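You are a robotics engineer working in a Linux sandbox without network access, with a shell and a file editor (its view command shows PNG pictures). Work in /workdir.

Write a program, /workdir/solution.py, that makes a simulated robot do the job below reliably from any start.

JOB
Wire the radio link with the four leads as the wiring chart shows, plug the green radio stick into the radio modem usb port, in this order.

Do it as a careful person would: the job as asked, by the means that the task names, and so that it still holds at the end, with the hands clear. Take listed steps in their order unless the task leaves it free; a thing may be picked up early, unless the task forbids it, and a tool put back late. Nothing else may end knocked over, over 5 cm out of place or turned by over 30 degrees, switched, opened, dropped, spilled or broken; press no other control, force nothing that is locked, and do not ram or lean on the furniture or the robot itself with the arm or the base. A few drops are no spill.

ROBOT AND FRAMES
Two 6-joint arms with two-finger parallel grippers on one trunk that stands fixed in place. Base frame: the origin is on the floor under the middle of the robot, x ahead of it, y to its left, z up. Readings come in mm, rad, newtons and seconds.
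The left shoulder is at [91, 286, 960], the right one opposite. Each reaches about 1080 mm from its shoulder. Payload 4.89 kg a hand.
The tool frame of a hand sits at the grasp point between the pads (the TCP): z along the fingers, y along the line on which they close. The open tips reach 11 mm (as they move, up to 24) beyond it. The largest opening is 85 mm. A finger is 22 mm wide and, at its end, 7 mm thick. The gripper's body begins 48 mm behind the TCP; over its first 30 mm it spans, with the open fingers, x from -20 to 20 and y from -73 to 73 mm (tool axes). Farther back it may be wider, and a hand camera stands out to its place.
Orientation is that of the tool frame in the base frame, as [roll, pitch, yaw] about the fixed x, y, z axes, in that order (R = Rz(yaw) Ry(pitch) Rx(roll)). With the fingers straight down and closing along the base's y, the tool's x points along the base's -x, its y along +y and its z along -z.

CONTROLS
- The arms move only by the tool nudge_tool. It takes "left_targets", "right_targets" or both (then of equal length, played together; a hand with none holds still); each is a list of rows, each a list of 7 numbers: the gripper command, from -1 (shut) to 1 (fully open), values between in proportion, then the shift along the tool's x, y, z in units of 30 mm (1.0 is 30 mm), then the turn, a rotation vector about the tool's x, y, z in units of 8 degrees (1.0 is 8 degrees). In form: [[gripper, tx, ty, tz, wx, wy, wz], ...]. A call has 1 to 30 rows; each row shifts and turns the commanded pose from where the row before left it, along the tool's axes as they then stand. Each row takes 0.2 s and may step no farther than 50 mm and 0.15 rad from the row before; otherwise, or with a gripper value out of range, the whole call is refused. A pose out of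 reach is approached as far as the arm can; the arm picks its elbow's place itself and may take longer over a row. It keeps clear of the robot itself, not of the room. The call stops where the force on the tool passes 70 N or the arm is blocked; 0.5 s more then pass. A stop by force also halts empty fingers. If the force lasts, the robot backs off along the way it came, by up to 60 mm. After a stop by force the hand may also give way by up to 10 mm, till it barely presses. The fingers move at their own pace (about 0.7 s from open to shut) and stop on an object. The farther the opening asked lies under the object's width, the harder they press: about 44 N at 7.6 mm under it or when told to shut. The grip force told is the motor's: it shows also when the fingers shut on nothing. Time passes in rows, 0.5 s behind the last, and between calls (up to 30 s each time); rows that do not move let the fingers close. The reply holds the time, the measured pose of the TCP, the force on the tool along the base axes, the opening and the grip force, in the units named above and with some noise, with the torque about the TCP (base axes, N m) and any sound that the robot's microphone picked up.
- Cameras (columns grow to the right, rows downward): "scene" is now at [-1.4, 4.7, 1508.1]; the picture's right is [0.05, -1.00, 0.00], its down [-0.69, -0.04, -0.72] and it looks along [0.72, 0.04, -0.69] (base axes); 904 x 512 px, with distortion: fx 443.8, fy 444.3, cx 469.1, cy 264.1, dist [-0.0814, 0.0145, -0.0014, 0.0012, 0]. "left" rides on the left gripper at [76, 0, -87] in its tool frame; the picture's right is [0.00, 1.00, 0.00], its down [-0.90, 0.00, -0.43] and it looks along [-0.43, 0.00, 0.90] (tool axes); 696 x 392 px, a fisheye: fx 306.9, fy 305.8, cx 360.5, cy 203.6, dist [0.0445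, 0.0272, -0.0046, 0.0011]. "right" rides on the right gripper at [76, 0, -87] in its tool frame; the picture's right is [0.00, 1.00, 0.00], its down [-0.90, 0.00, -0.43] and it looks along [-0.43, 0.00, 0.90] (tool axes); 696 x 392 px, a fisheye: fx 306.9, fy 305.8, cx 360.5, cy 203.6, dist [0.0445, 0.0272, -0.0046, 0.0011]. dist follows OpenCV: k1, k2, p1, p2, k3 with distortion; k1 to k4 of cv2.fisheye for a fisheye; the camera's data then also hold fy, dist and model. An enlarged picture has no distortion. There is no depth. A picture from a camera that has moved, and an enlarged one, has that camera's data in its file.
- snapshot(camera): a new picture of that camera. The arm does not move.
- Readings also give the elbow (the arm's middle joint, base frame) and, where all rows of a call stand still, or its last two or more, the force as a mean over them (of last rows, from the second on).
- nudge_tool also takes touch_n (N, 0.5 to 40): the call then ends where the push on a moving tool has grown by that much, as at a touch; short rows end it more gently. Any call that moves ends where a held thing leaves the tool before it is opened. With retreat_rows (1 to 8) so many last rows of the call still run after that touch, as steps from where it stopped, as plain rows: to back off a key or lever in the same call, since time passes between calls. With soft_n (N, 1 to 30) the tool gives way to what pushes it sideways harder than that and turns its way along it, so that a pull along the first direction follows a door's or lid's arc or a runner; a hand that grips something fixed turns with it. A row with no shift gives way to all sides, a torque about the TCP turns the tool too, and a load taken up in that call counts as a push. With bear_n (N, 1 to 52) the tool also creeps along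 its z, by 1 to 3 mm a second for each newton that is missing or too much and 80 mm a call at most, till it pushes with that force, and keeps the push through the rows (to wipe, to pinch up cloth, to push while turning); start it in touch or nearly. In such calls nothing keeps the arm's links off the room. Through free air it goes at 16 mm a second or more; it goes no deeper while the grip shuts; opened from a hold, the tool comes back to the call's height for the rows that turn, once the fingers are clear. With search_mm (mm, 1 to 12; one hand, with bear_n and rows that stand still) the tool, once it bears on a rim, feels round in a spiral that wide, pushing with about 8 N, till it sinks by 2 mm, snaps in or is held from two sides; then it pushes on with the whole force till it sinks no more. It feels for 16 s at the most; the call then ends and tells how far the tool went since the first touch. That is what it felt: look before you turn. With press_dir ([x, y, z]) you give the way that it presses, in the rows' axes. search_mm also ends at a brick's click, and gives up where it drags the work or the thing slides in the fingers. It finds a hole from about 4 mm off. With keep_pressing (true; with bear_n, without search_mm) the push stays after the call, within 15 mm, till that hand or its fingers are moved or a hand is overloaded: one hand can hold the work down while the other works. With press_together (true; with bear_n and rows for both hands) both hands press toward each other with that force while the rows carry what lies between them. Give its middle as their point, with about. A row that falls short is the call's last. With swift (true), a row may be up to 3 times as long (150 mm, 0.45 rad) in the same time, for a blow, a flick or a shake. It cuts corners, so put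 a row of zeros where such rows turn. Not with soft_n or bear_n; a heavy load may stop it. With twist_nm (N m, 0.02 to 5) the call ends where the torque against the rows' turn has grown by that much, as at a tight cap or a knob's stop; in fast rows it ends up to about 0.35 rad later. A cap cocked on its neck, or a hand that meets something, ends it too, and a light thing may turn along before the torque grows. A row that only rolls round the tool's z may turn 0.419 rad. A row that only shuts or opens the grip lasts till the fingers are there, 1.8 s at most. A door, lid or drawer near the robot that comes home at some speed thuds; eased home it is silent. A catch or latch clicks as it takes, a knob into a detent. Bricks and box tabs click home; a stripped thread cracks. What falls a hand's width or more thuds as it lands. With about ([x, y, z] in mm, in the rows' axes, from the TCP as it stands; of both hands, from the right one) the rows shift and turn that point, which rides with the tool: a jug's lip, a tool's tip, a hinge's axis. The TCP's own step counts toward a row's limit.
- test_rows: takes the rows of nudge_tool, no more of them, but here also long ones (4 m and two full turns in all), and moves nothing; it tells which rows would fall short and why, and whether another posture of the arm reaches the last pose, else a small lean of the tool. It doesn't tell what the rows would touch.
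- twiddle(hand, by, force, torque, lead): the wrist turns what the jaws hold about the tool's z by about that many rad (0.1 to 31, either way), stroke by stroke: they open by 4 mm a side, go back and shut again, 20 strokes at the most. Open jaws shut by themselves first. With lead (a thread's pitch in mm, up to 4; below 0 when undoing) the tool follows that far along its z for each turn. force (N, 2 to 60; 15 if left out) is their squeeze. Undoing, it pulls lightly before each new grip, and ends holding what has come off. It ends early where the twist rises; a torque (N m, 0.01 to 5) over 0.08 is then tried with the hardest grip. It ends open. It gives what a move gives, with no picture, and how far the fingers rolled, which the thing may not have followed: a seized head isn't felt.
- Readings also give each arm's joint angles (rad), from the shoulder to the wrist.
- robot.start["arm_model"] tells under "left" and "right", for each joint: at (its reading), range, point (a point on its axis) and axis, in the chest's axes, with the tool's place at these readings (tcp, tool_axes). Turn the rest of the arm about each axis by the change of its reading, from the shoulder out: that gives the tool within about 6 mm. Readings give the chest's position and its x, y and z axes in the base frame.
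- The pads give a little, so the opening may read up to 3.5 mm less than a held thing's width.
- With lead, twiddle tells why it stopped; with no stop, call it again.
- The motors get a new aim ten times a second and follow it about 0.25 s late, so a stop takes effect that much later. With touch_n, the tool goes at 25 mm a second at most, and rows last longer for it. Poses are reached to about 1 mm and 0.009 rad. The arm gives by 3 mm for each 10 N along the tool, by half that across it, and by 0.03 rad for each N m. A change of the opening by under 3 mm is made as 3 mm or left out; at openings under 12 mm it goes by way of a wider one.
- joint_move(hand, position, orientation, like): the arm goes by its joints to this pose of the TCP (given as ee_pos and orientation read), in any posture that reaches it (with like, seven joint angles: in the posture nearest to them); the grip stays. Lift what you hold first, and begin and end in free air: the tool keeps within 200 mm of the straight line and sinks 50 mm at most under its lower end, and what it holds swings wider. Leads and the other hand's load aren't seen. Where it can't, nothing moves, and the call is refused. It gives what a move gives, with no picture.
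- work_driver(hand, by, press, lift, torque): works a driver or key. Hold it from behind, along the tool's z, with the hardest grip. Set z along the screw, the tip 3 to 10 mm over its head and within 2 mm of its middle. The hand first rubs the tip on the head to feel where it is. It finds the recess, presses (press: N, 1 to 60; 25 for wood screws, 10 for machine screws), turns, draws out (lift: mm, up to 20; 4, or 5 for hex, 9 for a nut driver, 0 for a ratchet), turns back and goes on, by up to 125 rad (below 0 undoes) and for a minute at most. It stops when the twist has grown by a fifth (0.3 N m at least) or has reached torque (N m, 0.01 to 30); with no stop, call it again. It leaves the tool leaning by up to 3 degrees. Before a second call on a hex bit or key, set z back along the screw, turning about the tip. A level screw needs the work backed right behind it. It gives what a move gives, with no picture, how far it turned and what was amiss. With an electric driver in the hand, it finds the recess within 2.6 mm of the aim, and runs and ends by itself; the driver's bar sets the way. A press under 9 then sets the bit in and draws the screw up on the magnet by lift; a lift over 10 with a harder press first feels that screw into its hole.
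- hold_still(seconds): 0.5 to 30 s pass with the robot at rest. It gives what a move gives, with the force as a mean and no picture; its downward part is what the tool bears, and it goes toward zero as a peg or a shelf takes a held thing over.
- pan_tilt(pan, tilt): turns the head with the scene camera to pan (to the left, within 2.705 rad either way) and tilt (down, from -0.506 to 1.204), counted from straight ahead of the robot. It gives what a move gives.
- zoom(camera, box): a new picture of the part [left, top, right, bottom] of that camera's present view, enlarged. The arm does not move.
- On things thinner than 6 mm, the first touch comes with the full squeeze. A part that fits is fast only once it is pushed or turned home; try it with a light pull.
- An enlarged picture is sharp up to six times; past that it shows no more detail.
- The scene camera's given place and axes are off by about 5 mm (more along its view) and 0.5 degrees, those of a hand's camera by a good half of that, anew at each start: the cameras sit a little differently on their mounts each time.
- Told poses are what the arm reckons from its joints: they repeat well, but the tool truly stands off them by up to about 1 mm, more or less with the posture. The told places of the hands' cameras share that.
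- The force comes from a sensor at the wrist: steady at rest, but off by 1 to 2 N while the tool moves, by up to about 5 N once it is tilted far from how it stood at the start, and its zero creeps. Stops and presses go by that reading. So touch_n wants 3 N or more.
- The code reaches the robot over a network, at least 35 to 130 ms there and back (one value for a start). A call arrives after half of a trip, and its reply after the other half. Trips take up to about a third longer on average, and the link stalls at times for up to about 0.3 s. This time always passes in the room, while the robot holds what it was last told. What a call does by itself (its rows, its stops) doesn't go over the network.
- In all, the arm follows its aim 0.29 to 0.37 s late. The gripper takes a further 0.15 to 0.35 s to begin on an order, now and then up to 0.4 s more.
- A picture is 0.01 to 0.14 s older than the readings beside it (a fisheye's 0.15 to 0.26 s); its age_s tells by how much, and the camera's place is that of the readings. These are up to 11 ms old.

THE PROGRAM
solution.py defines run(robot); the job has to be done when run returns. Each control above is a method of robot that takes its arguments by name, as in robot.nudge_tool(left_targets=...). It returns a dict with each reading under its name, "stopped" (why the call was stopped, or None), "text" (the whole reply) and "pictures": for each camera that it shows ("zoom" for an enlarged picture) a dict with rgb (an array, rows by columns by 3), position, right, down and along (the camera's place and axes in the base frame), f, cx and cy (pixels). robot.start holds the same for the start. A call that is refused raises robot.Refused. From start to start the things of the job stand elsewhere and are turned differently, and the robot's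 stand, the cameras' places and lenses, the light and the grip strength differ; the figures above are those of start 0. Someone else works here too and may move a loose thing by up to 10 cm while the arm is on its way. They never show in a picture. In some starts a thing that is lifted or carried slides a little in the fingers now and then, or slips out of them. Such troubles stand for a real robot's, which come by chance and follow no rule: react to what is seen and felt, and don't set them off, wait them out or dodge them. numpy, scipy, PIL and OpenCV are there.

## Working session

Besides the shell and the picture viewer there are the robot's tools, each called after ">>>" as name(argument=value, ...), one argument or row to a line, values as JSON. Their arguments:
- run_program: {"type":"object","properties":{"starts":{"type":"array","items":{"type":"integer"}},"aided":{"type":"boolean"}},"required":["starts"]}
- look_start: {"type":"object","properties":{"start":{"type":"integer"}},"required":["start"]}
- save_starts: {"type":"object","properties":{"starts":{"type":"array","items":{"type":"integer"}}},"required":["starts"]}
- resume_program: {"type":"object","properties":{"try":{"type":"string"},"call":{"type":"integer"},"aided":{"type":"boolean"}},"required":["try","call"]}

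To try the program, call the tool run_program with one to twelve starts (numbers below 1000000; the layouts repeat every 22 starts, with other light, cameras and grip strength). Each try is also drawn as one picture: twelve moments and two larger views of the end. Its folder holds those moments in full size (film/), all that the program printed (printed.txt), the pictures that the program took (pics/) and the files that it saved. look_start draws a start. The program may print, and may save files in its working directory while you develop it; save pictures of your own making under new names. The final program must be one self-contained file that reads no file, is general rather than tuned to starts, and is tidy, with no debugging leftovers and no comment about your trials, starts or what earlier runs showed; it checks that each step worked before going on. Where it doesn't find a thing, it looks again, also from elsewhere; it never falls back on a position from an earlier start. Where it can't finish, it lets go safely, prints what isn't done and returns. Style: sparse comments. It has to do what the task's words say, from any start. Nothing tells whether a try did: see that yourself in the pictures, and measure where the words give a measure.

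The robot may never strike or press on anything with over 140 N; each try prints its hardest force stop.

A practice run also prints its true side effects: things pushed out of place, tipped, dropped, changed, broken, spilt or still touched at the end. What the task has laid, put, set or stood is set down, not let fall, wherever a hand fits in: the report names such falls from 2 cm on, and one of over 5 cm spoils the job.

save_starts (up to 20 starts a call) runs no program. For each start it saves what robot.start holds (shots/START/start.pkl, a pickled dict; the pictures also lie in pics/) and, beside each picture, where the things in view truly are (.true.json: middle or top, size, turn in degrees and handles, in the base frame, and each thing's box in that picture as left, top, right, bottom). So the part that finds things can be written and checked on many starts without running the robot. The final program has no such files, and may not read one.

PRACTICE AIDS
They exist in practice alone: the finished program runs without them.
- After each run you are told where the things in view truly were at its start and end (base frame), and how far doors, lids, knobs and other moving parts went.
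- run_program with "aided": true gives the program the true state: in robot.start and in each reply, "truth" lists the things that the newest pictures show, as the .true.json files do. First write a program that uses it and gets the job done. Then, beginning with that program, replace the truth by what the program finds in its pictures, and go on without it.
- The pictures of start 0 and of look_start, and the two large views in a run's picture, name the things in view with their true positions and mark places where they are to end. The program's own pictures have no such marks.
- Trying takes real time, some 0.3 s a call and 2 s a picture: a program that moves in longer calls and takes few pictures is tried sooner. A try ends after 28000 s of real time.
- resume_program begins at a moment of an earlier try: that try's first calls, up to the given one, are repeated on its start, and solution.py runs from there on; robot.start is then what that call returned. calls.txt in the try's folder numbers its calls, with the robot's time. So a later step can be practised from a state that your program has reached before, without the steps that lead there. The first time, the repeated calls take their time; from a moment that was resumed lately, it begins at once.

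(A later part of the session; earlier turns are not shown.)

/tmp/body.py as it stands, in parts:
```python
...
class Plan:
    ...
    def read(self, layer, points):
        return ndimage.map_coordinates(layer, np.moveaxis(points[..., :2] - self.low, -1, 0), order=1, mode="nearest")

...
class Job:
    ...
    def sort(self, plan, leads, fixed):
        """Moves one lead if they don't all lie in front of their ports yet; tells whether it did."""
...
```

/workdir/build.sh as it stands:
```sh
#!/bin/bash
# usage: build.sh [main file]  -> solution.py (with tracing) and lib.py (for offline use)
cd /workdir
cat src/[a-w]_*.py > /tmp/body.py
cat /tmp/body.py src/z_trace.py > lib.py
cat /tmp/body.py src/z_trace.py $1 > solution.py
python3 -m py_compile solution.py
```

```bash
cd /workdir; ls runs/035_start5 | grep -v '^over' | head -30; ls runs/035_start5/pics | tail -40; grep -n "check black\|fit black" runs/035_start5/log.txt | tail -30
```

```text
calls.txt
film
film.png
log.txt
pics
printed.txt
seen01.jpg
seen02.jpg
seen03.jpg
seen04.jpg
seen05.jpg
seen06.jpg
seen07.jpg
seen08.jpg
seen09.jpg
seen10.jpg
seen11.jpg
seen12.jpg
seen13.jpg
seen14.jpg
seen15.jpg
seen16.jpg
solution.py
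stash.pkl
449_zoom.json
449_zoom.png
451_zoom.json
451_zoom.png
452_zoom.json
452_zoom.png
453_zoom.json
453_zoom.png
456_zoom.json
456_zoom.png
463_zoom.json
463_zoom.png
465_zoom.json
465_zoom.png
467_zoom.json
467_zoom.png
475_zoom.json
475_zoom.png
477_zoom.json
477_zoom.png
479_zoom.json
479_zoom.png
481_zoom.json
481_zoom.png
483_zoom.json
483_zoom.png
487_zoom.json
487_zoom.png
490_zoom.json
490_zoom.png
492_zoom.json
492_zoom.png
495_zoom.json
495_zoom.png
497_zoom.json
497_zoom.png
498_zoom.json
498_zoom.png
499_zoom.json
499_zoom.png
197:fit black 1.00 [2.5 4.3 -0.7] [-0.1 0.9 6.8]
200:fit black 1.00 [0.4 -0.7 -0.7] [0.5 0.2 0.0]
209:fit black 1.00 [0.6 0.4 -0.6] [-0.1 0.5 -0.1]
211:fit black 1.00 [-0.2 0.4 -0.3] [-0.2 0.2 -0.0]
214:fit black 1.00 [-0.4 0.3 -0.3] [-0.1 0.4 0.1]
233:fit black 1.00 [4.6 1.1 -0.1] [1.6 1.2 -4.9]
236:fit black 1.00 [1.1 -0.5 -0.7] [-0.0 0.5 -0.2]
245:fit black 0.94 [1.0 0.3 -0.2] [-0.0 0.9 0.1]
247:fit black 1.00 [0.6 0.6 -0.4] [-0.1 -1.5 -0.0]
250:fit black 0.92 [0.0 0.1 -0.1] [-0.1 -0.8 0.4]
478:fit black 0.98 [1.7 0.6 -1.1] [-0.1 -0.8 -0.1]
479:check black 24V True
481:fit black 1.00 [1.0 0.8 -1.1] [-0.3 0.5 0.2]
482:check black DC True
527:fit black 0.98 [1.8 0.5 -1.2] [0.1 -0.6 0.1]
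528:check black 24V True
530:fit black 1.00 [1.1 0.8 -0.3] [-0.4 0.2 0.2]
531:check black DC True
585:fit black 0.97 [1.6 0.6 -1.8] [-0.2 -0.5 -0.0]
586:check black 24V True
588:fit black 1.00 [-1.4 0.7 -1.6] [-0.2 -0.9 0.7]
589:check black DC True
```

```bash
cd /workdir; cat src/e_plugs.py
```

```text
CORD_LENGTH, CORD_RADIUS = 340.0, 2.4


def rings(*stations):
    """Points on a round thing along x, given as pairs (x, radius)."""
    turn = np.arange(16) * np.pi / 8
    return np.concatenate([np.c_[np.full(16, x), r * np.cos(turn), r * np.sin(turn)] for x, r in stations])


class Shape:
    """A plug in its own frame: the origin in the middle of its body, x towards its nose."""

    def __init__(self, body, rounding, nose, tail):
        self.half = np.array(body) / 2
        front = self.half[0]
        self.tip, self.end = front + nose[0], -front - tail[-1][0]
        ball = np.array([v for v in itertools.product((-1, 0, 1), repeat=3) if any(v)], float)
        ball *= rounding / np.linalg.norm(ball, axis=1, keepdims=True)
        self.body = (corners(rounding - self.half, self.half - rounding)[:, None] + ball).reshape(-1, 3)
        self.nose = corners((front, -nose[1] / 2, -nose[2] / 2), (self.tip, nose[1] / 2, nose[2] / 2))
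        self.tail = rings(*[(-front - x, radius) for x, radius in tail])
        self.cord = rings((self.end + 1, CORD_RADIUS), (self.end - 9, CORD_RADIUS))

    def rise(self, pitch):
        """How much higher its middle lies when it is tipped on to an edge."""
        return (self.half[0] - 2) * (np.hypot(pitch, 0.02) - 0.02)


BOOT, ANTENNA = ((0, 5.2), (10.2, 3.05)), ((0, 4.5), (22.6, 4.5), (24, 3))
NETWORK = Shape((31.7, 16, 15), 1.6, (13, 12, 8), BOOT)
SHAPES = {"blue": NETWORK, "yellow": NETWORK,
          "red": Shape((31.4, 15.9, 15), 3.3, (14, 3.5, 3.5), BOOT),
          "black": Shape((31.4, 15.75, 14.8), 3.3, (10, 5.5, 5.5), BOOT),
          "green": Shape((44, 20, 16), 2.6, (12, 12, 4.5), ANTENNA)}
LEADS = ("black", "yellow", "blue", "red")


def seat(colour, port):
    return Pose(PORTS[port][0] - [SHAPES[colour].half[0], 0, 0])


def lying(colour, plug, pitch=0.0):
    """A plug's pose put on the bench, flat or nose down by pitch."""
    shape = SHAPES[colour]
    return Pose([*plug.p[:2], shape.half[2] + shape.rise(pitch)], rot(UP * plug.heading) @ rot([0, pitch, 0]))


def tints(image):
    """From a logarithmic picture, for each colour one that rises by about 1 from the bench to that colour."""
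    r, g, b = np.moveaxis(image, -1, 0)
    return {"blue": (b - np.maximum(r, g)) / 0.42, "red": (r - np.maximum(g, b)) / 0.85,
            "yellow": (np.minimum(r, g) - b) / 0.8, "green": (g - np.maximum(r, b)) / 0.5,
            "black": -np.maximum(np.maximum(r, g), b)}


def colour_maps(view, bench):
    """For each colour a picture that is about 1 on things of that colour and 0 elsewhere."""
    scale = view.focal[0] * max(-view.pose.R[2, 2], 0.4) / (view.pose.p[2] - bench.p[2])
    image = log_colour(view.rgb, float(np.clip(0.25 * scale, 0.6, 1.3)))
    top = grid(np.arange(BENCH_FRONT, 150, 4), np.arange(BENCH_RIGHT, BENCH_LEFT, 4), 0)
    values, seen = view.sample(bench(top), image)
    seen &= ~behind_devices(bench.inv()(view.pose.p), top)
    values = values[seen] if seen.sum() > 30 else image.reshape(-1, 3)
    tint = values - values.mean(1, keepdims=True)
    grey = np.linalg.norm(tint - np.median(tint, axis=0), axis=1) < 0.15
    maps = tints(image - np.float32(np.median(values[grey] if grey.any() else values, axis=0)))
    dark = maps.pop("black")
    small = cv2.resize(dark, None, fx=min(1, 0.5 / scale), fy=min(1, 0.5 / scale), interpolation=cv2.INTER_AREA)
    around = cv2.morphologyEx(small, cv2.MORPH_OPEN, disc(11))
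    around = cv2.resize(cv2.GaussianBlur(np.maximum(around, -0.15), (0, 0), 2), dark.shape[::-1])
    maps["black"] = (dark - around - 0.4) / 0.5 - 2 * np.clip(np.max(list(maps.values()), axis=0) - 0.3, 0, 1)
    return {name: np.clip(value, 0, 1.3).astype(np.float32) for name, value in maps.items()}


def behind_devices(eye, points):
    """Which points of the bench frame are hidden from eye by a device."""
    hidden = np.zeros(points.shape[:-1], bool)
    way = np.where(abs(points - eye) < 1e-6, 1e-6, points - eye)
    for low, high in np.array(DEVICE_BOXES):
        a, b = (low - 2 - eye) / way, (high + 2 - eye) / way
        hidden |= np.minimum(a, b).max(-1) < np.minimum(np.maximum(a, b).min(-1), 1)
    return hidden


class Plan:
    """Colour maps of the bench top as seen from above, in cells of 1 mm."""

    def __init__(self, low, high):
        self.low = np.array(low, float)
        self.points = grid(np.arange(low[0], high[0]), np.arange(low[1], high[1]), 0)
        self.source = np.full(self.points.shape[:2], -1)
        self.high = {name: np.zeros(self.source.shape, np.float32) for name in SHAPES}
        self.flat = {name: np.zeros(self.source.shape, np.float32) for name in SHAPES}
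        self.eyes = []
        self.views = []  # DEBUG

    def add(self, view, bench, hidden, radius=np.inf):
        """Enters what the view shows within radius of the point under the camera."""
        maps, eye = colour_maps(view, bench), bench.inv()(view.pose.p)
        self.views.append(view)  # DEBUG
        for layer, height in ((self.flat, 2.5), (self.high, 7.5)):
            points = self.points + UP * height
            covered, seen = view.sample(bench(points), hidden)
            seen &= (covered == 0) & ~behind_devices(eye, points) & (np.linalg.norm((points - eye)[..., :2], axis=-1) < radius)
            for name in layer:
                layer[name][seen] = view.sample(bench(points), maps[name])[0][seen]
            x, y = self.points[..., 0], self.points[..., 1]
            layer["black"][(x < BENCH_FRONT + 2) | (y < BENCH_RIGHT + 2) | (y > BENCH_LEFT - 4)
                           | (x > -3) & (y > ROW_RIGHT - 3) & (y < ROW_LEFT + 3)] = 0
        self.source[seen] = len(self.eyes)
        self.eyes.append(eye)

    def read(self, layer, points):
        return ndimage.map_coordinates(layer, np.moveaxis(points[..., :2] - self.low, -1, 0), order=1, mode="nearest")

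    def outline(self, colour, at, heading, size=45):
        """Weights that favour the plug's own outline and disfavour a band around it."""
        shape, frame = SHAPES[colour], Pose.level([*at, 7.5], heading)
        inner, spared = (np.zeros((2 * size + 1,) * 2, np.uint8) for _ in range(2))
        tails = [] if colour == "green" else [(inner, shape.tail), (inner, shape.cord)]
        stub = rings((shape.end, 3), (shape.end - 18, 9))
        eye = self.eyes[int(self.read(self.source, at[None])[0])]
        for mask, part in [(inner, shape.body), (spared, stub), (spared, shape.nose), *tails]:
            ray = frame(part) - eye
            flat = eye + ray * ((7.5 - eye[2]) / ray[:, 2:])
            fill_hull(mask, flat[:, 1::-1] - at[::-1] + size)
        band = (cv2.dilate(inner, np.ones((9, 9), np.uint8)) > 0) & (inner == 0) & (spared == 0)
        core = cv2.erode(inner, np.ones((3, 3), np.uint8))
        return np.float32(core / max(core.sum(), 1) - band / band.sum()), inner

    def find(self, colour, count):
        """Up to count plugs of a colour as (fit, pose in the bench frame), the clearest first."""
        pad = 60
        image = np.pad(np.minimum(self.high[colour], 1), pad)
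        if colour == "black":
            others = np.uint8(np.max([self.high[name] for name in SHAPES if name != colour], axis=0) > 0.5)
            shade = cv2.dilate(cv2.morphologyEx(others, cv2.MORPH_OPEN, disc(5)), disc(11))
            image *= np.pad(1 - np.float32(0.5) * shade, pad, constant_values=1)
        cords = np.pad(cv2.dilate(np.minimum(self.high["black" if colour == "green" else colour], 1), disc(4)), pad)
        blobs, found = cv2.GaussianBlur(image, (0, 0), 5), []
        for _ in range(count + 4):
            i, j = np.unravel_index(blobs.argmax(), blobs.shape)
            if blobs[i, j] < 0.4:
                break
            at, best = self.low + [i - pad, j - pad], None
            for heading in np.radians(np.arange(0, 360, 10)):
                weights, inner = self.outline(colour, at, heading)
                match = cv2.matchTemplate(image[i - 55:i + 56, j - 55:j + 56], weights, cv2.TM_CCORR)
                a, b = np.unravel_index(match.argmax(), match.shape)
                fit = rank = match[a, b]
                behind = [i + a - 10, j + b - 10] - np.outer(np.arange(32, 46), unit(heading)[:2])
                rank += 0.2 * ndimage.map_coordinates(cords, behind.T, order=1).mean()
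                if best is None or rank > best[0]:
                    best = rank, fit, heading, i + a - 10, j + b - 10, inner
            _, fit, heading, a, b, inner = best
            cv2.circle(blobs, (int(j), int(i)), 11, 0, -1)
            if fit > 0.35:
                found.append((fit, Pose.level([*(self.low + [a - pad, b - pad]), SHAPES[colour].half[2]], heading)))
                for layer in (image, blobs):
                    layer[a - 45:a + 46, b - 45:b + 46] *= 1 - cv2.dilate(inner, np.ones((3, 3), np.uint8))
        return sorted(found, key=lambda f: -f[0])[:count]

    def cord(self, colour, plugs):
        """The middle line of the cord between two plugs, or as far as it shows from one, in steps of 5 mm."""
        own = cv2.GaussianBlur(np.minimum(self.flat[colour], 1), (0, 0), 1.2)
        others = cv2.dilate(np.max([self.flat[name] for name in LEADS if name != colour], axis=0), disc(2))
        crossing = (others > 0.5) & (cv2.dilate(own, disc(7)) > 0.5)
        cost = 1 + 25 * np.clip(1 - own / 0.8, 0, 1) ** 2 * np.where(crossing, 0.35, 1)
        ends = [plug([SHAPES[colour].end, 0, 0])[:2] for plug in plugs]
        path = cheapest_path(cost[::2, ::2], (ends - self.low + 1) / 2, 0.52 * CORD_LENGTH) * 2.0 + self.low
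        return resample(ndimage.gaussian_filter1d(resample(path, 1), 4, axis=0, mode="nearest"), 5)


def contour(view, colour, pose, hidden):
    """Points of the plug (its own frame) on its visible outline, their normals in the picture, and which are black."""
    shape = SHAPES[colour]
    parts = [shape.body, shape.tail]
    covers = {"green": [], "black": [shape.cord, shape.nose]}.get(colour, [shape.cord])
    scale = view.focal[0] / np.linalg.norm(pose.p - view.pose.p)
    hulls = [cv2.convexHull(np.float32(view.project(pose(part)))) for part in parts + covers]
    found = [np.zeros((0, 6))]
    for k, part in enumerate(parts):
        pixels = view.project(pose(part))
        ring = cv2.convexHull(np.float32(pixels), returnPoints=False).ravel()
        lengths = np.r_[0, np.cumsum(np.linalg.norm(pixels[np.roll(ring, -1)] - pixels[ring], axis=1))]
        for s in np.arange(0, lengths[-1], 0.8 * scale):
            n = np.searchsorted(lengths, s, "right") - 1
            a, b, w = ring[n], ring[(n + 1) % len(ring)], (s - lengths[n]) / (lengths[n + 1] - lengths[n])
            pixel, edge = pixels[a] * (1 - w) + pixels[b] * w, pixels[b] - pixels[a]
            normal = np.array([edge[1], -edge[0]]) / np.linalg.norm(edge)
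            normal *= np.sign(normal @ (pixel - pixels.mean(0)))
            beside = pixel + normal * scale
            if view.inside(beside) and not hidden[int(beside[1]), int(beside[0])] and all(
                    cv2.pointPolygonTest(h, tuple(map(float, pixel)), True) < -0.7 * scale
                    for m, h in enumerate(hulls) if m != k):
                found.append(np.r_[part[a] * (1 - w) + part[b] * w, normal, colour == "black" or colour == "green" and k])
    found = np.vstack(found)
    return found[:, :3], found[:, 3:5], found[:, 5:] > 0, scale


def edge_lines(view, images, colour, pose, hidden, reach):
    """The outline's points and normals, and how sharp an edge lies at each step (mm) along the normals."""
    points, normals, black, scale = contour(view, colour, pose, hidden)
    steps = np.arange(-round(reach * 10), round(reach * 10) + 1) * 0.1
    line = view.project(pose(points))[:, None] + steps[:, None] * scale * normals[:, None]
    tint, shade = (ndimage.map_coordinates(images[name], [line[..., 1], line[..., 0]], order=1, mode="nearest")
                   for name in (colour, "black"))
    values = np.where(black, -np.exp(-shade) / np.exp(-shade).mean(1, keepdims=True), tint)
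    blur = max(2.0, 7 / scale)
    fall = -3.5 * blur * ndimage.gaussian_filter1d(values, blur, axis=1, order=1, mode="nearest")
    return points, normals / scale, steps, np.where(black, np.maximum(fall, -0.5 * fall) / 0.3, fall / 0.5)


def fit_plug(view, colour, start, spread, hidden, least, resting):
    """Lays the plug's outline on the picture's edges, within spread of start; a resting plug rises as it tips.

    Gives the pose and the share of the outline that matches, counting it as at least so many points long.
    """
    images = tints(log_colour(view.rgb, 0.7))
    spread, x, share = np.array(spread, float), np.zeros(6), 0.0

    def placed(x):
        pose = start.varied(x * spread)
        return pose.shifted(UP * resting * SHAPES[colour].rise(pose.R[2, 0]))

    def shifts(x, points, normals, pose):
        return ((view.project(placed(x)(points)) - view.project(pose(points))) * normals).sum(1)

    loosest = np.argsort(spread * [1, 1, 1, 8, 25, 25])[-3:]
    for span in (1.0, 0.25):
        pose = placed(x)
        points, normals, steps, sharp = edge_lines(view, images, colour, pose, hidden, 14 * span)
        if len(points) < 15:
            return start, 0.0
        sharp = ndimage.maximum_filter1d(np.clip(sharp, 0, 1), 13 if span == 1 else 7, axis=1)
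        slopes = np.array([shifts(x + 0.05 * np.eye(6)[k], points, normals, pose) / 0.05 for k in loosest])
        trials = grid(*[np.linspace(-span, span, 19 if span == 1 else 11)] * 3).reshape(-1, 3)
        index = np.clip(np.round((trials @ slopes - steps[0]) * 10).astype(int), 0, len(steps) - 1)
        score = sharp[np.arange(len(points)), index].mean(1) - 0.02 * ((trials + x[loosest]) ** 2).sum(1)
        x[loosest] += trials[score.argmax()]
    for reach in (1.6, 1.0, 0.8):
        pose = placed(x)
        points, normals, steps, sharp = edge_lines(view, images, colour, pose, hidden, reach + 0.4)
        k = (sharp * np.maximum(1 - 0.6 * (steps / reach) ** 2, 0)).argmax(1)
        good = sharp[np.arange(len(k)), k] > 0.35
        if good.sum() < 12:
            return pose, 0.0

        def misses(x):
            return shifts(x, points[good], normals[good], pose) - steps[k[good]]

        def cost(x):
            e = misses(x) / (0.25 * reach)
            return np.r_[0.5 * e / np.sqrt(1 + e * e / 2), 2 * x]

        x = optimize.least_squares(cost, x).x
        share = (abs(misses(x)) < 0.5).sum() / max(len(points), least)
    return placed(x), share
```

```bash
cd /workdir; cat mont.py; grep -n "zoom" runs/035_start5/calls.txt | tail -32 | cut -c1-160; tail -5 runs/035_start5/printed.txt; sed -n 470,560p runs/035_start5/log.txt | cut -c1-160
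```

```text
import cv2,numpy as np,sys,glob
def mont(ims,cols,out,labels=None,w=None):
    w=w or ims[0].shape[1]; h=int(round(w*ims[0].shape[0]/ims[0].shape[1]))
    o=[]
    for i,im in enumerate(ims):
        s=min(w/im.shape[1],h/im.shape[0]); t=cv2.resize(im,None,fx=s,fy=s,interpolation=cv2.INTER_AREA if s<1 else cv2.INTER_CUBIC)[:h,:w]
        if t.ndim==2: t=cv2.cvtColor(t,cv2.COLOR_GRAY2BGR)
        c=np.zeros((h,w,3),np.uint8); c[:t.shape[0],:t.shape[1]]=t
        if labels: cv2.putText(c,str(labels[i]),(4,16),0,0.5,(255,0,255),1)
        o.append(c)
    while len(o)%cols: o.append(o[0]*0)
    cv2.imwrite(out,np.vstack([np.hstack(o[i:i+cols]) for i in range(0,len(o),cols)]))
if __name__=='__main__':
    run=glob.glob(f'runs/{sys.argv[1]}*')[0]; cols=int(sys.argv[2]); w=int(sys.argv[3])
    fs=[f for n in sys.argv[4:] for f in sorted(glob.glob(f'{run}/pics/{int(n):03d}_*.png'))]
    mont([cv2.imread(f) for f in fs],cols,'v/a.png',[f.split('/')[-1][:-4] for f in fs],w)
370:370 742.0 s zoom
374:374 751.8 s zoom
381:381 759.0 s zoom
388:388 784.5 s zoom
390:390 786.2 s zoom
392:392 788.2 s zoom
394:394 790.0 s zoom
396:396 791.7 s zoom
399:399 801.1 s zoom
401:401 802.8 s zoom
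403:403 804.4 s zoom
406:406 812.8 s zoom
407:407 812.9 s zoom
409:409 816.9 s zoom
410:410 817.0 s zoom
411:411 817.1 s zoom
413:413 824.7 s zoom
420:420 831.5 s zoom
422:422 838.2 s zoom
424:424 839.7 s zoom
432:432 850.5 s zoom
434:434 852.1 s zoom
436:436 854.0 s zoom
438:438 855.9 s zoom
440:440 857.5 s zoom
444:444 867.8 s zoom
446:446 869.4 s zoom
448:448 871.1 s zoom
451:451 879.5 s zoom
453:453 883.6 s zoom
454:454 883.7 s zoom
455:455 883.7 s zoom
fault at [753.  59. 913.]
Setback: the black lead was caught or lost as it was lifted
fault at [817. 336. 816.]
Setback: the green plug was caught or lost on its way
pushed 15.00 False False [-5.8 0.4 0.2] [0.1 0.6 -0.4] [-1.3 1.3 -0.6]
    right 5 t 705.10 [874.8 -136.6 800.3] F [-41.0 -7.0 3.0] gap 16.00  heard: snap
pushed 46.00 False True [0.7 0.1 0.1] [-0.2 2.1 -0.4] [-1.4 6.3 -0.9]
    right 1 t 707.20 [874.8 -136.6 800.3] F [0.1 -0.1 -0.8] gap 26.80 
    right 4 t 708.70 [867.8 -138.1 849.1] F [0.0 0.8 -1.7] gap 26.80 
    right 18 t 713.00 [439.6 -492.7 1115.6] F [0.1 0.2 -0.5] gap 26.80 
    right 1 t 713.80 [447.4 -488.7 1129.8] F [-0.2 -0.3 -0.5] gap 26.80 
    left 16 t 717.80 [872.1 388.5 846.7] F [0.1 -0.1 -0.5] gap 26.80 
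fit black 0.98 [1.7 0.6 -1.1] [-0.1 -0.8 -0.1]
check black 24V True
    left 4 t 719.40 [873.0 318.7 847.1] F [0.6 0.1 -0.2] gap 26.80 
fit black 1.00 [1.0 0.8 -1.1] [-0.3 0.5 0.2]
check black DC True
    left 5 t 721.20 [872.7 236.6 847.1] F [0.9 0.1 -0.8] gap 26.80 
fit yellow 1.00 [1.7 0.5 -1.6] [-0.0 0.0 0.0]
check yellow LAN True
    left 5 t 723.00 [872.9 131.9 846.3] F [0.8 -0.3 -0.6] gap 26.80 
fit yellow 1.00 [1.8 0.6 -0.9] [0.2 -0.4 0.1]
check yellow 2 True
    left 4 t 724.70 [872.8 91.5 846.7] F [0.8 0.1 0.0] gap 26.80 
fit blue 1.00 [0.2 0.9 0.1] [0.2 0.2 -0.1]
check blue 3 True
    left 19 t 729.30 [447.9 490.1 1130.1] F [0.8 -0.2 -0.2] gap 26.80 
    right 20 t 734.10 [872.1 -19.1 846.3] F [0.6 -0.1 -0.3] gap 26.80 
fit blue 1.00 [0.9 0.7 1.0] [-0.3 -0.4 -0.0]
check blue NET True
    right 4 t 735.80 [872.4 -63.3 846.4] F [0.2 0.0 0.2] gap 26.80 
fit red 1.00 [-0.2 0.5 0.8] [0.1 0.8 -0.1]
check red TRIG True
    right 4 t 737.40 [872.4 -137.0 846.5] F [0.8 0.2 -0.6] gap 26.80 
fit red 1.00 [1.2 0.4 -1.1] [0.0 0.2 -0.3]
check red IN True
    right 18 t 741.80 [447.4 -489.0 1129.6] F [-0.2 -0.3 0.0] gap 26.80 
overview 17
    left 15 t 748.50 [887.1 520.4 916.5] F [0.4 1.1 -0.4] gap 85.20 
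overview 18
found green [114.0 479.0 20.0]
taking green USB 12.91 left [16.0 0.0] False 32
    left 6 t 751.70 [1004.8 527.6 815.4] F [0.3 0.0 -0.1] gap 32.00 
fit green 0.97 [0.3 0.5 -1.3] [-0.6 0.1 -2.6]
    left 1 t 752.80 [1005.5 528.6 792.9] F [0.6 -0.5 0.3] gap 32.00 
    left 1 t 753.70 [1004.4 527.2 790.1] F [0.4 0.0 0.2] gap 32.00 
    left 1 t 755.20 [1004.9 528.7 769.5] F [0.7 -0.4 -0.2] gap 32.00 
    left 1 t 756.20 [1004.9 528.8 769.5] F [0.6 -0.6 -0.2] gap 26.00 
    left 1 t 757.50 [1004.9 528.8 769.4] F [0.6 -0.3 0.0] gap 22.00 
staged 22.00 0.00
    left 1 t 759.00 [1004.9 528.8 769.8] F [0.3 -0.5 0.4] gap 20.00 
shut 20.00 34.30
fit green 0.88 [1.2 0.4 -2.1] [0.1 -4.3 0.3]
    left 24 t 777.20 [816.6 336.3 815.5] F [1.0 0.1 -0.6] gap 20.00 
    left 1 t 778.70 [816.6 336.3 815.5] F [0.9 0.2 -0.7] gap 34.00 
    left 1 t 780.00 [816.6 336.3 815.6] F [0.9 0.2 -0.7] gap 0.00 
FAULT [816.6 336.3 815.6]
TROUBLE the green plug was caught or lost on its way
    left 1 t 781.30 [816.6 336.3 815.5] F [0.9 0.2 -0.8] gap 10.80 
    left 4 t 782.70 [808.7 337.0 863.1] F [0.6 -0.2 -0.8] gap 10.80 
    left 5 t 784.40 [873.1 388.5 846.9] F [0.6 0.0 -0.6] gap 28.00 
fit black 0.98 [1.8 0.5 -1.2] [0.1 -0.6 0.1]
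check black 24V True
    left 4 t 786.10 [874.0 318.6 846.6] F [0.9 -0.1 -0.1] gap 28.00 
fit black 1.00 [1.1 0.8 -0.3] [-0.4 0.2 0.2]
check black DC True
    left 5 t 788.10 [873.1 236.7 846.5] F [0.9 0.7 -0.1] gap 28.00 
fit yellow 1.00 [2.0 0.1 -1.5] [-0.1 0.1 -0.0]
check yellow LAN True
    left 5 t 790.00 [873.4 132.3 846.6] F [0.9 0.5 -0.4] gap 28.00 
fit yellow 1.00 [2.0 1.3 -1.4] [0.2 -0.4 0.1]
check yellow 2 True
    left 4 t 791.70 [873.1 92.3 846.5] F [0.9 -0.3 -0.5] gap 28.00 
fit blue 1.00 [-0.4 0.5 0.3] [0.2 0.1 -0.0]
check blue 3 True
    left 19 t 796.30 [447.8 489.8 1129.8] F [0.9 0.7 -0.5] gap 28.00 
    right 20 t 801.00 [871.4 -18.7 845.9] F [0.5 -0.4 -0.8] gap 26.80 
fit blue 1.00 [0.7 0.2 0.3] [-0.3 -0.1 -0.1]
check blue NET True
    right 4 t 802.70 [871.9 -62.4 846.9] F [0.5 0.5 -0.3] gap 26.80 
fit red 1.00 [-0.1 0.6 1.0] [0.1 0.7 -0.1]
check red TRIG True
    right 4 t 804.40 [872.4 -137.2 846.6] F [0.9 0.2 -0.8] gap 26.80 
fit red 1.00 [1.2 0.4 -1.0] [0.0 0.1 -0.3]
check red IN True
    right 18 t 808.80 [447.4 -489.6 1130.2] F [-0.1 0.5 -0.2] gap 26.80 
    left 16 t 812.70 [868.8 277.8 845.5] F [0.7 0.1 -0.4] gap 32.00 
fit green 0.00 None None
check green USB False
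    left 16 t 816.90 [447.9 489.7 1130.4] F [0.8 0.3 -0.4] gap 32.00 
overview 19
found green [-74.0 288.0 0.0]
taking green USB 12.91 left [16.0 0.0] False 32
    left 15 t 824.60 [816.5 338.6 813.8] F [0.9 0.2 -0.2] gap 32.00 
fit green 0.96 [0.7 -0.6 -1.6] [0.6 -0.1 4.1]
```

```bash
cd /workdir; ls runs/035_start5/pics/*.png | sed 's/.*\///' | tr '\n' ' '; echo; ls runs/035_start5/seen*; grep -n "def keep" -A14 src/z_trace.py
```

```text
000_left.png 000_right.png 000_scene.png 004_scene.png 005_zoom.png 006_zoom.png 007_zoom.png 010_left.png 012_left.png 015_left.png 017_left.png 020_left.png 024_right.png 026_right.png 029_right.png 031_right.png 034_right.png 036_zoom.png 037_zoom.png 038_zoom.png 042_zoom.png 056_zoom.png 057_zoom.png 058_zoom.png 062_zoom.png 075_zoom.png 076_zoom.png 077_zoom.png 081_zoom.png 094_zoom.png 095_zoom.png 096_zoom.png 100_zoom.png 111_zoom.png 112_zoom.png 113_zoom.png 117_zoom.png 129_zoom.png 130_zoom.png 131_zoom.png 134_zoom.png 145_zoom.png 146_zoom.png 147_zoom.png 151_zoom.png 163_zoom.png 164_zoom.png 165_zoom.png 167_zoom.png 169_zoom.png 176_zoom.png 179_zoom.png 181_zoom.png 190_zoom.png 191_zoom.png 192_zoom.png 195_zoom.png 197_zoom.png 204_zoom.png 206_zoom.png 208_zoom.png 218_zoom.png 219_zoom.png 220_zoom.png 222_zoom.png 224_zoom.png 232_zoom.png 234_zoom.png 236_zoom.png 245_zoom.png 247_zoom.png 248_zoom.png 250_zoom.png 252_zoom.png 259_zoom.png 261_zoom.png 264_zoom.png 272_zoom.png 273_zoom.png 274_zoom.png 278_zoom.png 290_zoom.png 291_zoom.png 292_zoom.png 294_zoom.png 301_zoom.png 303_zoom.png 305_zoom.png 315_zoom.png 316_zoom.png 317_zoom.png 319_zoom.png 326_zoom.png 329_zoom.png 331_zoom.png 340_zoom.png 341_zoom.png 342_zoom.png 344_zoom.png 351_zoom.png 354_zoom.png 356_zoom.png 365_zoom.png 366_zoom.png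 367_zoom.png 369_zoom.png 376_zoom.png 379_zoom.png 381_zoom.png 391_zoom.png 393_zoom.png 395_zoom.png 397_zoom.png 399_zoom.png 402_zoom.png 405_zoom.png 407_zoom.png 409_zoom.png 410_zoom.png 411_zoom.png 413_left.png 415_zoom.png 422_zoom.png 430_zoom.png 432_zoom.png 434_zoom.png 436_zoom.png 438_zoom.png 441_zoom.png 443_zoom.png 445_zoom.png 448_zoom.png 449_zoom.png 451_zoom.png 452_zoom.png 453_zoom.png 456_zoom.png 463_zoom.png 465_zoom.png 467_zoom.png 475_zoom.png 477_zoom.png 479_zoom.png 481_zoom.png 483_zoom.png 487_zoom.png 490_zoom.png 492_zoom.png 495_zoom.png 497_zoom.png 498_zoom.png 499_zoom.png 
runs/035_start5/seen01.jpg
runs/035_start5/seen02.jpg
runs/035_start5/seen03.jpg
runs/035_start5/seen04.jpg
runs/035_start5/seen05.jpg
runs/035_start5/seen06.jpg
runs/035_start5/seen07.jpg
runs/035_start5/seen08.jpg
runs/035_start5/seen09.jpg
runs/035_start5/seen10.jpg
runs/035_start5/seen11.jpg
runs/035_start5/seen12.jpg
runs/035_start5/seen13.jpg
runs/035_start5/seen14.jpg
runs/035_start5/seen15.jpg
runs/035_start5/seen16.jpg
17:def keep(reply):
18-    _TRUTH[:] = reply.get("truth") or []
19-def true_plugs(cell, colour):
20-    out = []
21-    for t in _TRUTH:
22-        if t["name"].startswith(colour) and ("plug" in t["name"] or "stick" in t["name"]) and "yaw" in t:
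23-            sh = SHAPES[colour]; h = np.radians(t["yaw"] + 90)
24-            out.append(cell.bench.inv() * Pose.level(np.array(t["centre"]) - unit(h) * (sh.tip + sh.end) / 2, h))
25-    return out
26-_N = [0]
27-def show(plan, cell):
28-    if _os.environ.get("OFFLINE"): return
29-    import pickle
30-    _N[0] += 1
31-    im = np.zeros(plan.source.shape + (3,), np.uint8)
```

```bash
cd /workdir; python3 mont.py 035_start5 3 500 432 453 456 463 477 492; echo ok
```

```text
ok
```

View /workdir/v/a.png

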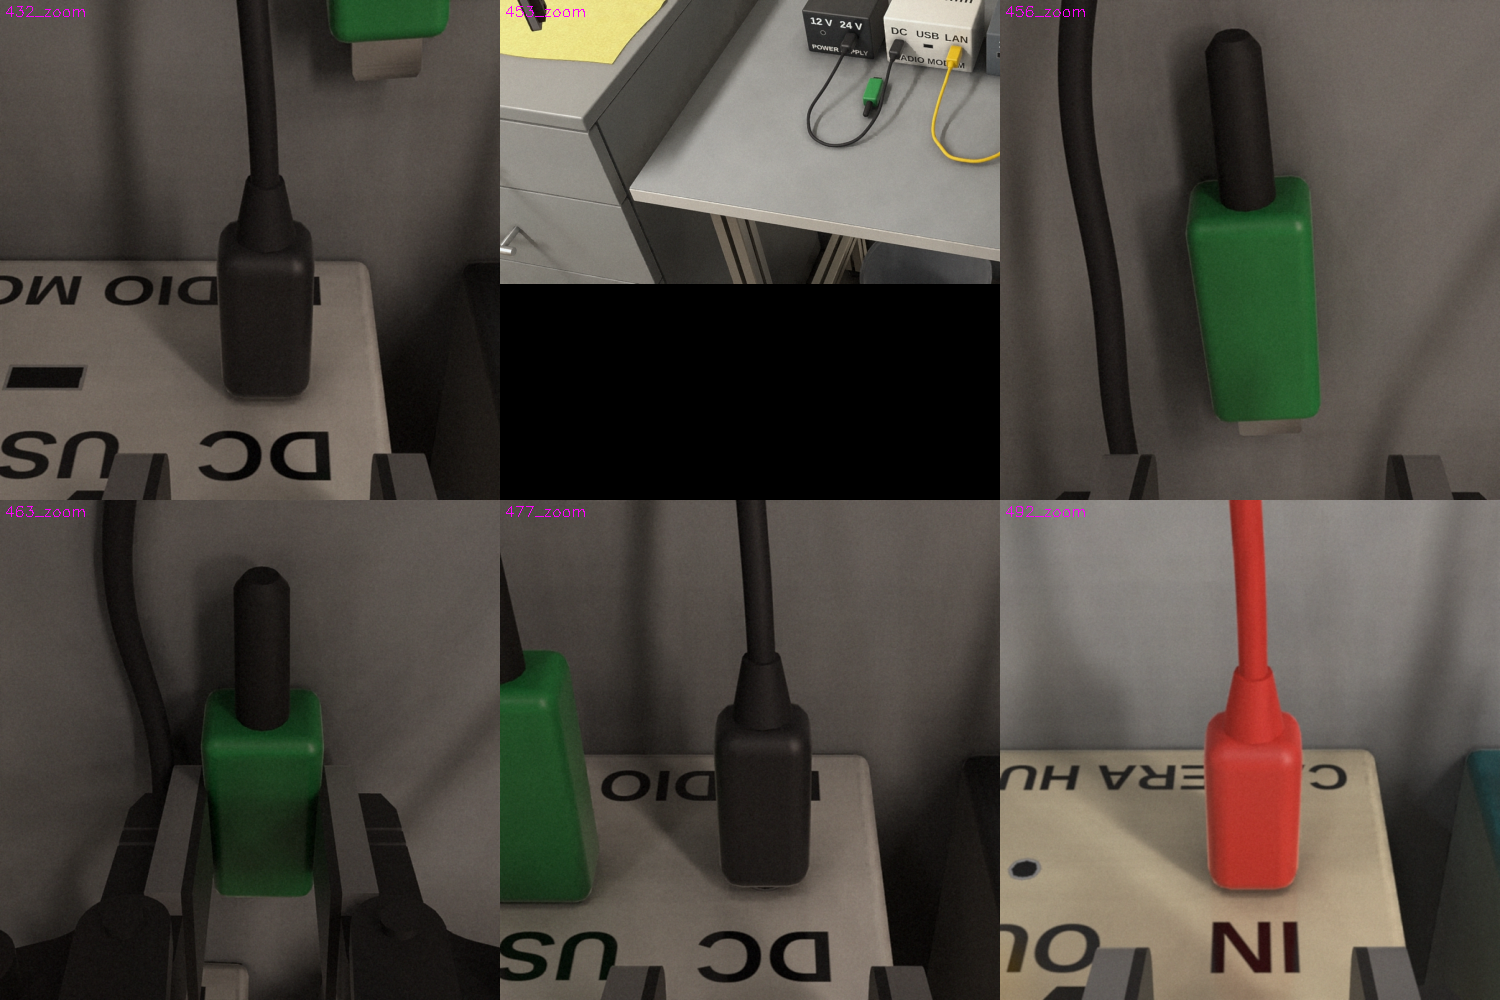

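```bash
cd /workdir; cat > t_checks.py <<'E'
import glob,re,numpy as np
rows=[]
for d in sorted(glob.glob('runs/02[04]_*')+glob.glob('runs/03[05]_*')):
    try: L=open(d+'/log.txt').read().split('\n')
    except: continue
    v=[]
    for i,l in enumerate(L):
        if l.startswith('check') and l.endswith('True') and L[i-1].startswith('fit'):
            m=re.findall(r'\[([^\]]*)\]',L[i-1])
            if not m: continue
            p=np.array(m[0].split(),float); r=np.array(m[1].split(),float)
            v.append((l.split()[2],p,r,0.78*p[0]+0.62*p[2]))
            rows.append((d,)+v[-1])
    if v: print(d[5:],' '.join(f'{a}:{c:.1f}' for a,p,r,c in v[-9:]))
x=np.array([r[-1] for r in rows]); print(len(x),x.mean(),x.std(),np.sort(x)[:12].round(2))
for port in sorted({r[1] for r in rows}):
    s=[r for r in rows if r[1]==port]; print(port,len(s),np.mean([r[-1] for r in s]).round(2),np.std([r[-1] for r in s]).round(2),np.min([r[-1] for r in s]).round(2),'x',np.mean([r[2][0] for r in s]).round(2),np.std([r[2][0] for r in s]).round(2),np.min([r[2][0] for r in s]))
E
python3 t_checks.py
```

```text
020_start0 24V:-0.3 DC:0.0 LAN:0.9 2:0.7 3:0.5 NET:0.9 TRIG:0.2 IN:0.6 USB:0.4
020_start11 24V:0.4 DC:0.5 LAN:0.7 2:0.9 3:0.4 NET:1.2 TRIG:0.3 IN:0.4 USB:0.5
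020_start15 24V:0.8 DC:0.7 LAN:1.1 2:1.3 3:0.7 NET:0.6 TRIG:0.1 IN:-0.3 USB:1.4
020_start18 24V:0.4 DC:0.9 LAN:0.8 2:1.2 3:1.0 NET:1.1 TRIG:0.5 IN:0.5 USB:0.7
020_start20 24V:-0.6 DC:0.2 LAN:0.8 2:1.3 3:1.3 NET:1.5 TRIG:0.9 IN:1.3 USB:0.5
020_start4 24V:-0.1 DC:0.4 LAN:0.6 2:0.8 3:0.1 NET:0.9 TRIG:0.1 IN:-0.1 USB:0.7
020_start5 24V:0.0 DC:-0.3 LAN:0.5 2:1.3 3:0.6 NET:0.4 TRIG:-0.2 IN:-0.0 USB:0.1
020_start9 24V:1.4 DC:0.6 LAN:0.7 2:0.9 3:0.7 NET:0.5 TRIG:0.1 IN:-0.2 USB:1.0
024_start23 24V:0.8 DC:0.3 LAN:0.9 2:1.3 3:1.0 NET:1.3 TRIG:0.6 IN:0.9 USB:0.8
024_start24 24V:0.2 DC:0.2 LAN:0.3 2:0.6 3:0.4 NET:0.8 TRIG:0.5 IN:0.5 USB:0.4
024_start25 24V:-0.0 DC:1.0 LAN:0.4 2:0.8 3:0.3 NET:1.2 TRIG:0.3 IN:-0.2 USB:0.6
024_start28 24V:0.0 DC:0.1 LAN:-0.0 2:0.4 3:-0.0 NET:0.7 TRIG:0.3 IN:0.3 USB:0.3
024_start30 24V:-0.3 DC:0.2 LAN:0.7 2:1.4 3:1.1 NET:0.5 TRIG:0.4 IN:0.4 USB:0.3
024_start34 24V:-0.6 DC:0.3 LAN:0.5 2:1.0 3:0.8 NET:0.7 TRIG:0.4 IN:0.6 USB:0.8
024_start36 24V:0.5 DC:0.3 LAN:0.8 2:1.3 3:0.7 NET:0.6 TRIG:0.4 IN:0.2 USB:0.7
024_start38 24V:0.6 DC:0.3 LAN:0.8 2:0.8 3:0.4 NET:0.7 TRIG:0.4 IN:0.6 USB:0.3
024_start41 24V:0.2 DC:0.5 LAN:0.5 2:0.6 3:0.4 NET:0.5 TRIG:-0.2 IN:-0.5 USB:0.5
030_start45 24V:0.4 DC:0.3 LAN:0.3 2:0.8 3:0.5 NET:0.5 TRIG:0.3 IN:0.7 USB:0.7
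030_start48 24V:0.0 DC:0.1 LAN:-0.3 2:0.8 3:0.5 NET:0.5 TRIG:0.1 IN:0.3 USB:0.1
030_start49 24V:0.1 DC:0.6 LAN:0.6 2:0.8 3:0.9 NET:0.6 TRIG:0.4 IN:0.3 USB:0.6
030_start53 24V:0.3 DC:0.7 LAN:1.2 2:1.2 3:1.1 NET:1.5 TRIG:1.1 IN:1.1 USB:0.6
030_start54 24V:-0.4 DC:-0.0 LAN:0.6 2:0.9 3:0.3 NET:0.4 TRIG:0.4 IN:-0.0 USB:0.8
030_start56 24V:0.0 DC:0.8 LAN:0.9 2:1.2 3:0.8 NET:0.6 TRIG:0.3 IN:0.5 USB:0.6
030_start57 24V:0.8 DC:0.5 LAN:0.4 2:1.3 3:1.2 NET:0.9 TRIG:0.6 IN:1.0
030_start60 24V:0.5 DC:0.5 LAN:0.4 2:0.7 3:0.8 NET:0.8 TRIG:0.1 IN:0.2 USB:0.7
030_start61 24V:0.8 DC:0.6 LAN:0.3 2:1.2 3:0.7 NET:0.3 TRIG:0.2 IN:0.6 USB:0.6
030_start62 24V:0.1 DC:0.4 LAN:0.8 2:1.4 3:1.2 NET:1.0 TRIG:0.9 IN:1.3 USB:0.4
030_start64 24V:0.5 DC:0.2 LAN:0.9 2:1.2 3:1.2 NET:1.3 TRIG:0.8 IN:1.1 USB:0.9
035_start0 24V:-0.5 DC:0.9 LAN:0.7 2:1.2 3:1.0 NET:0.7 TRIG:0.6 IN:0.4 USB:0.6
035_start1 24V:0.1 DC:0.4 LAN:0.9 2:1.5 3:1.2 NET:1.4 TRIG:1.1 IN:1.3 USB:0.9
035_start10 24V:0.4 DC:0.0 LAN:0.5 2:0.5 3:0.5 NET:1.1 TRIG:0.1 IN:0.9 USB:0.5
035_start11 24V:0.5 DC:0.4 LAN:0.7 2:0.7 3:0.4 NET:1.1 TRIG:0.1 IN:0.3 USB:0.7
035_start13 24V:1.7 DC:0.6 LAN:0.8 2:0.8 3:0.6 NET:1.2 TRIG:0.4 IN:0.5 USB:1.0
035_start2 24V:-0.6 DC:0.3 LAN:0.6 2:1.3 3:1.2 NET:0.7 TRIG:0.3 IN:0.7 USB:0.6
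035_start3 24V:-0.2 DC:0.3 LAN:0.1 2:0.8 3:0.7 NET:1.1 TRIG:0.9 IN:0.6 USB:0.5
035_start4 24V:0.2 DC:0.5 LAN:0.8 2:-0.2 3:0.8 NET:1.0 TRIG:0.2 IN:0.3 USB:0.8
035_start5 24V:0.1 DC:-2.1 LAN:0.6 2:1.0 3:1.1 NET:1.2 TRIG:0.5 IN:-0.2 USB:0.9
035_start7 24V:-0.9 DC:0.5 LAN:0.4 2:0.8 3:0.6 NET:0.8 TRIG:0.5 IN:0.7 USB:1.1
035_start8 24V:-0.1 DC:0.5 LAN:0.6 2:1.0 3:0.6 NET:0.8 TRIG:0.4 IN:0.2 USB:0.6
035_start9 24V:0.9 DC:0.4 LAN:0.2 2:0.9 3:0.4 NET:-0.1 TRIG:-0.2 IN:-0.6 USB:0.6
775 0.5797445161290323 0.43833647028236716 [-2.08 -1.3  -0.88 -0.65 -0.65 -0.65 -0.63 -0.53 -0.51 -0.47 -0.45 -0.45]
2 92 0.9 0.38 -0.51 x 1.86 0.41 0.9
24V 92 0.36 0.49 -0.88 x 1.66 0.51 -0.0
3 92 0.69 0.37 -0.13 x 0.53 0.42 -0.4
DC 92 0.36 0.41 -2.08 x 0.9 0.39 -1.4
IN 92 0.41 0.48 -1.3 x 1.35 0.61 -0.4
LAN 92 0.64 0.28 -0.27 x 1.86 0.31 1.0
NET 92 0.86 0.32 -0.08 x 0.88 0.41 -0.1
TRIG 92 0.41 0.36 -0.45 x 0.04 0.47 -1.4
USB 39 0.63 0.26 0.05 x 2.15 0.49 0.9
```

```bash
cd /workdir; cat >> t_checks.py <<'E'
for r in sorted(rows,key=lambda r:r[-1])[:8]: print(r[0],r[1],r[2],r[3],round(r[4],2))
for r in sorted(rows,key=lambda r:r[2][0])[:6]: print('x',r[0],r[1],r[2],r[3],round(r[4],2))
E
python3 t_checks.py | tail -14; cat mkres.sh; cat revive.py; grep -n "^4[12][0-9]\|^43[0-9]" runs/035_start5/calls.txt | cut -c1-100
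```

```text
runs/035_start5 DC [-1.4  0.7 -1.6] [-0.2 -0.9  0.7] -2.08
runs/035_start9 IN [-0.4 -0.1 -1.6] [-0.1  0.4 -0.1] -1.3
runs/035_start7 24V [ 1.1  0.3 -2.8] [-0.  -0.4 -0. ] -0.88
runs/020_start20 24V [ 0.6  0.1 -1.8] [-0.5 -0.3 -0.3] -0.65
runs/024_start34 24V [ 1.   0.2 -2.3] [-0.1 -0.3 -0.1] -0.65
runs/035_start2 24V [ 1.   0.7 -2.3] [-0.2 -0.6 -0.1] -0.65
runs/035_start9 IN [ 0.3  0.1 -1.4] [ 0.1  0.3 -0.1] -0.63
runs/024_start41 IN [ 0.2  0.2 -1.1] [-0.3  0.4  0. ] -0.53
x runs/020_start4 TRIG [-1.4  0.9  1.5] [ 0.1  0.7 -0.1] -0.16
x runs/035_start5 DC [-1.4  0.7 -1.6] [-0.2 -0.9  0.7] -2.08
x runs/020_start5 TRIG [-1.3  1.1  1.2] [ 0.2  0.6 -0.2] -0.27
x runs/020_start4 TRIG [-1.1  1.1  1.5] [-0.   0.7 -0.2] 0.07
x runs/020_start5 TRIG [-1.   0.9  1. ] [ 0.1  0.7 -0.2] -0.16
x runs/020_start15 TRIG [-0.7  1.   1. ] [ 0.   0.7 -0.1] 0.07
#!/bin/bash
# mkres.sh "RUN OVERVIEW TIME" ... : solution.py that revives whichever moment is nearest in time and goes on with the job
cd /workdir; : > /tmp/main.py; i=0; L=""
for a in "$@"; do set -- $a; python3 revive.py $1 $2 | sed "s/def revive(/def revive$i(/" >> /tmp/main.py; L="$L ($3, revive$i),"; i=$((i+1)); done
cat >> /tmp/main.py <<E2
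def run(robot):
    job = min([$L], key=lambda r: abs(r[0] - robot.start["time_s"]))[1](robot)
    job.cell.survey = lambda: None
$(cat ${EXTRA:-/dev/null})
    job.work(); job.withdraw(); job.cell.overview(); print(job.missing())
E2
./build.sh /tmp/main.py
# revive.py RUN N : python source of revive(robot) that rebuilds a Job from overview N of a run
import sys,glob,pickle
run=glob.glob(f'/workdir/runs/{sys.argv[1]}*')[0]; bp,bh,mounts,plugged=pickle.load(open(f'{run}/over{int(sys.argv[2]):02d}.pkl','rb'))
S=pickle.load(open('/workdir/shots/0/start.pkl','rb'))
model={k:{a:(b.tolist() if hasattr(b,"tolist") else b) for a,b in v.items()} for k,v in S["arm_model"].items() if isinstance(v,dict)}
print(f'''
def revive(robot):
    robot.start.setdefault("arm_model", {model!r})
    robot.start["pictures"] = {{c: robot.snapshot(camera=c)["pictures"][c] for c in ("scene", "left", "right")}}
    job = Job(robot); cell = job.cell
    cell.bench, cell.plugged = Pose.level({bp.tolist()}, {float(bh)}), {plugged!r}
    cell.mounts = {{k: np.array(v) for k, v in { {k:v.tolist() for k,v in mounts.items()}!r}.items()}}
    cell.homes = {{side: cell.find_home(arm) for side, arm in cell.arms.items()}}
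    for side, arm in cell.arms.items():
        arm.opening = 0 if arm.squeeze > 5 else arm.gap
        arm.joints = {{"left": [-0.23, 0.183, 0.0, 1.702, 1.885, 1.571, -0.229], "right": [0.379, 0.227, 0.0, 1.426, 1.655, 1.569, 0.38]}}[side]
    return job
''')
410:410 817.0 s zoom
411:411 817.1 s zoom
412:412 824.6 s nudge_tool
413:413 824.7 s zoom
414:414 825.7 s nudge_tool
415:415 826.6 s nudge_tool
416:416 828.1 s nudge_tool
417:417 829.1 s nudge_tool
418:418 830.2 s nudge_tool
419:419 831.5 s nudge_tool
420:420 831.5 s zoom
421:421 838.1 s nudge_tool
422:422 838.2 s zoom
423:423 839.6 s nudge_tool
424:424 839.7 s zoom
425:425 840.7 s nudge_tool
426:426 841.6 s nudge_tool
427:427 843.3 s nudge_tool
428:428 844.9 s nudge_tool
429:429 847.0 s nudge_tool
430:430 848.5 s nudge_tool
431:431 850.4 s nudge_tool
432:432 850.5 s zoom
433:433 852.1 s nudge_tool
434:434 852.1 s zoom
435:435 853.9 s nudge_tool
436:436 854.0 s zoom
437:437 855.8 s nudge_tool
438:438 855.9 s zoom
439:439 857.5 s nudge_tool
```

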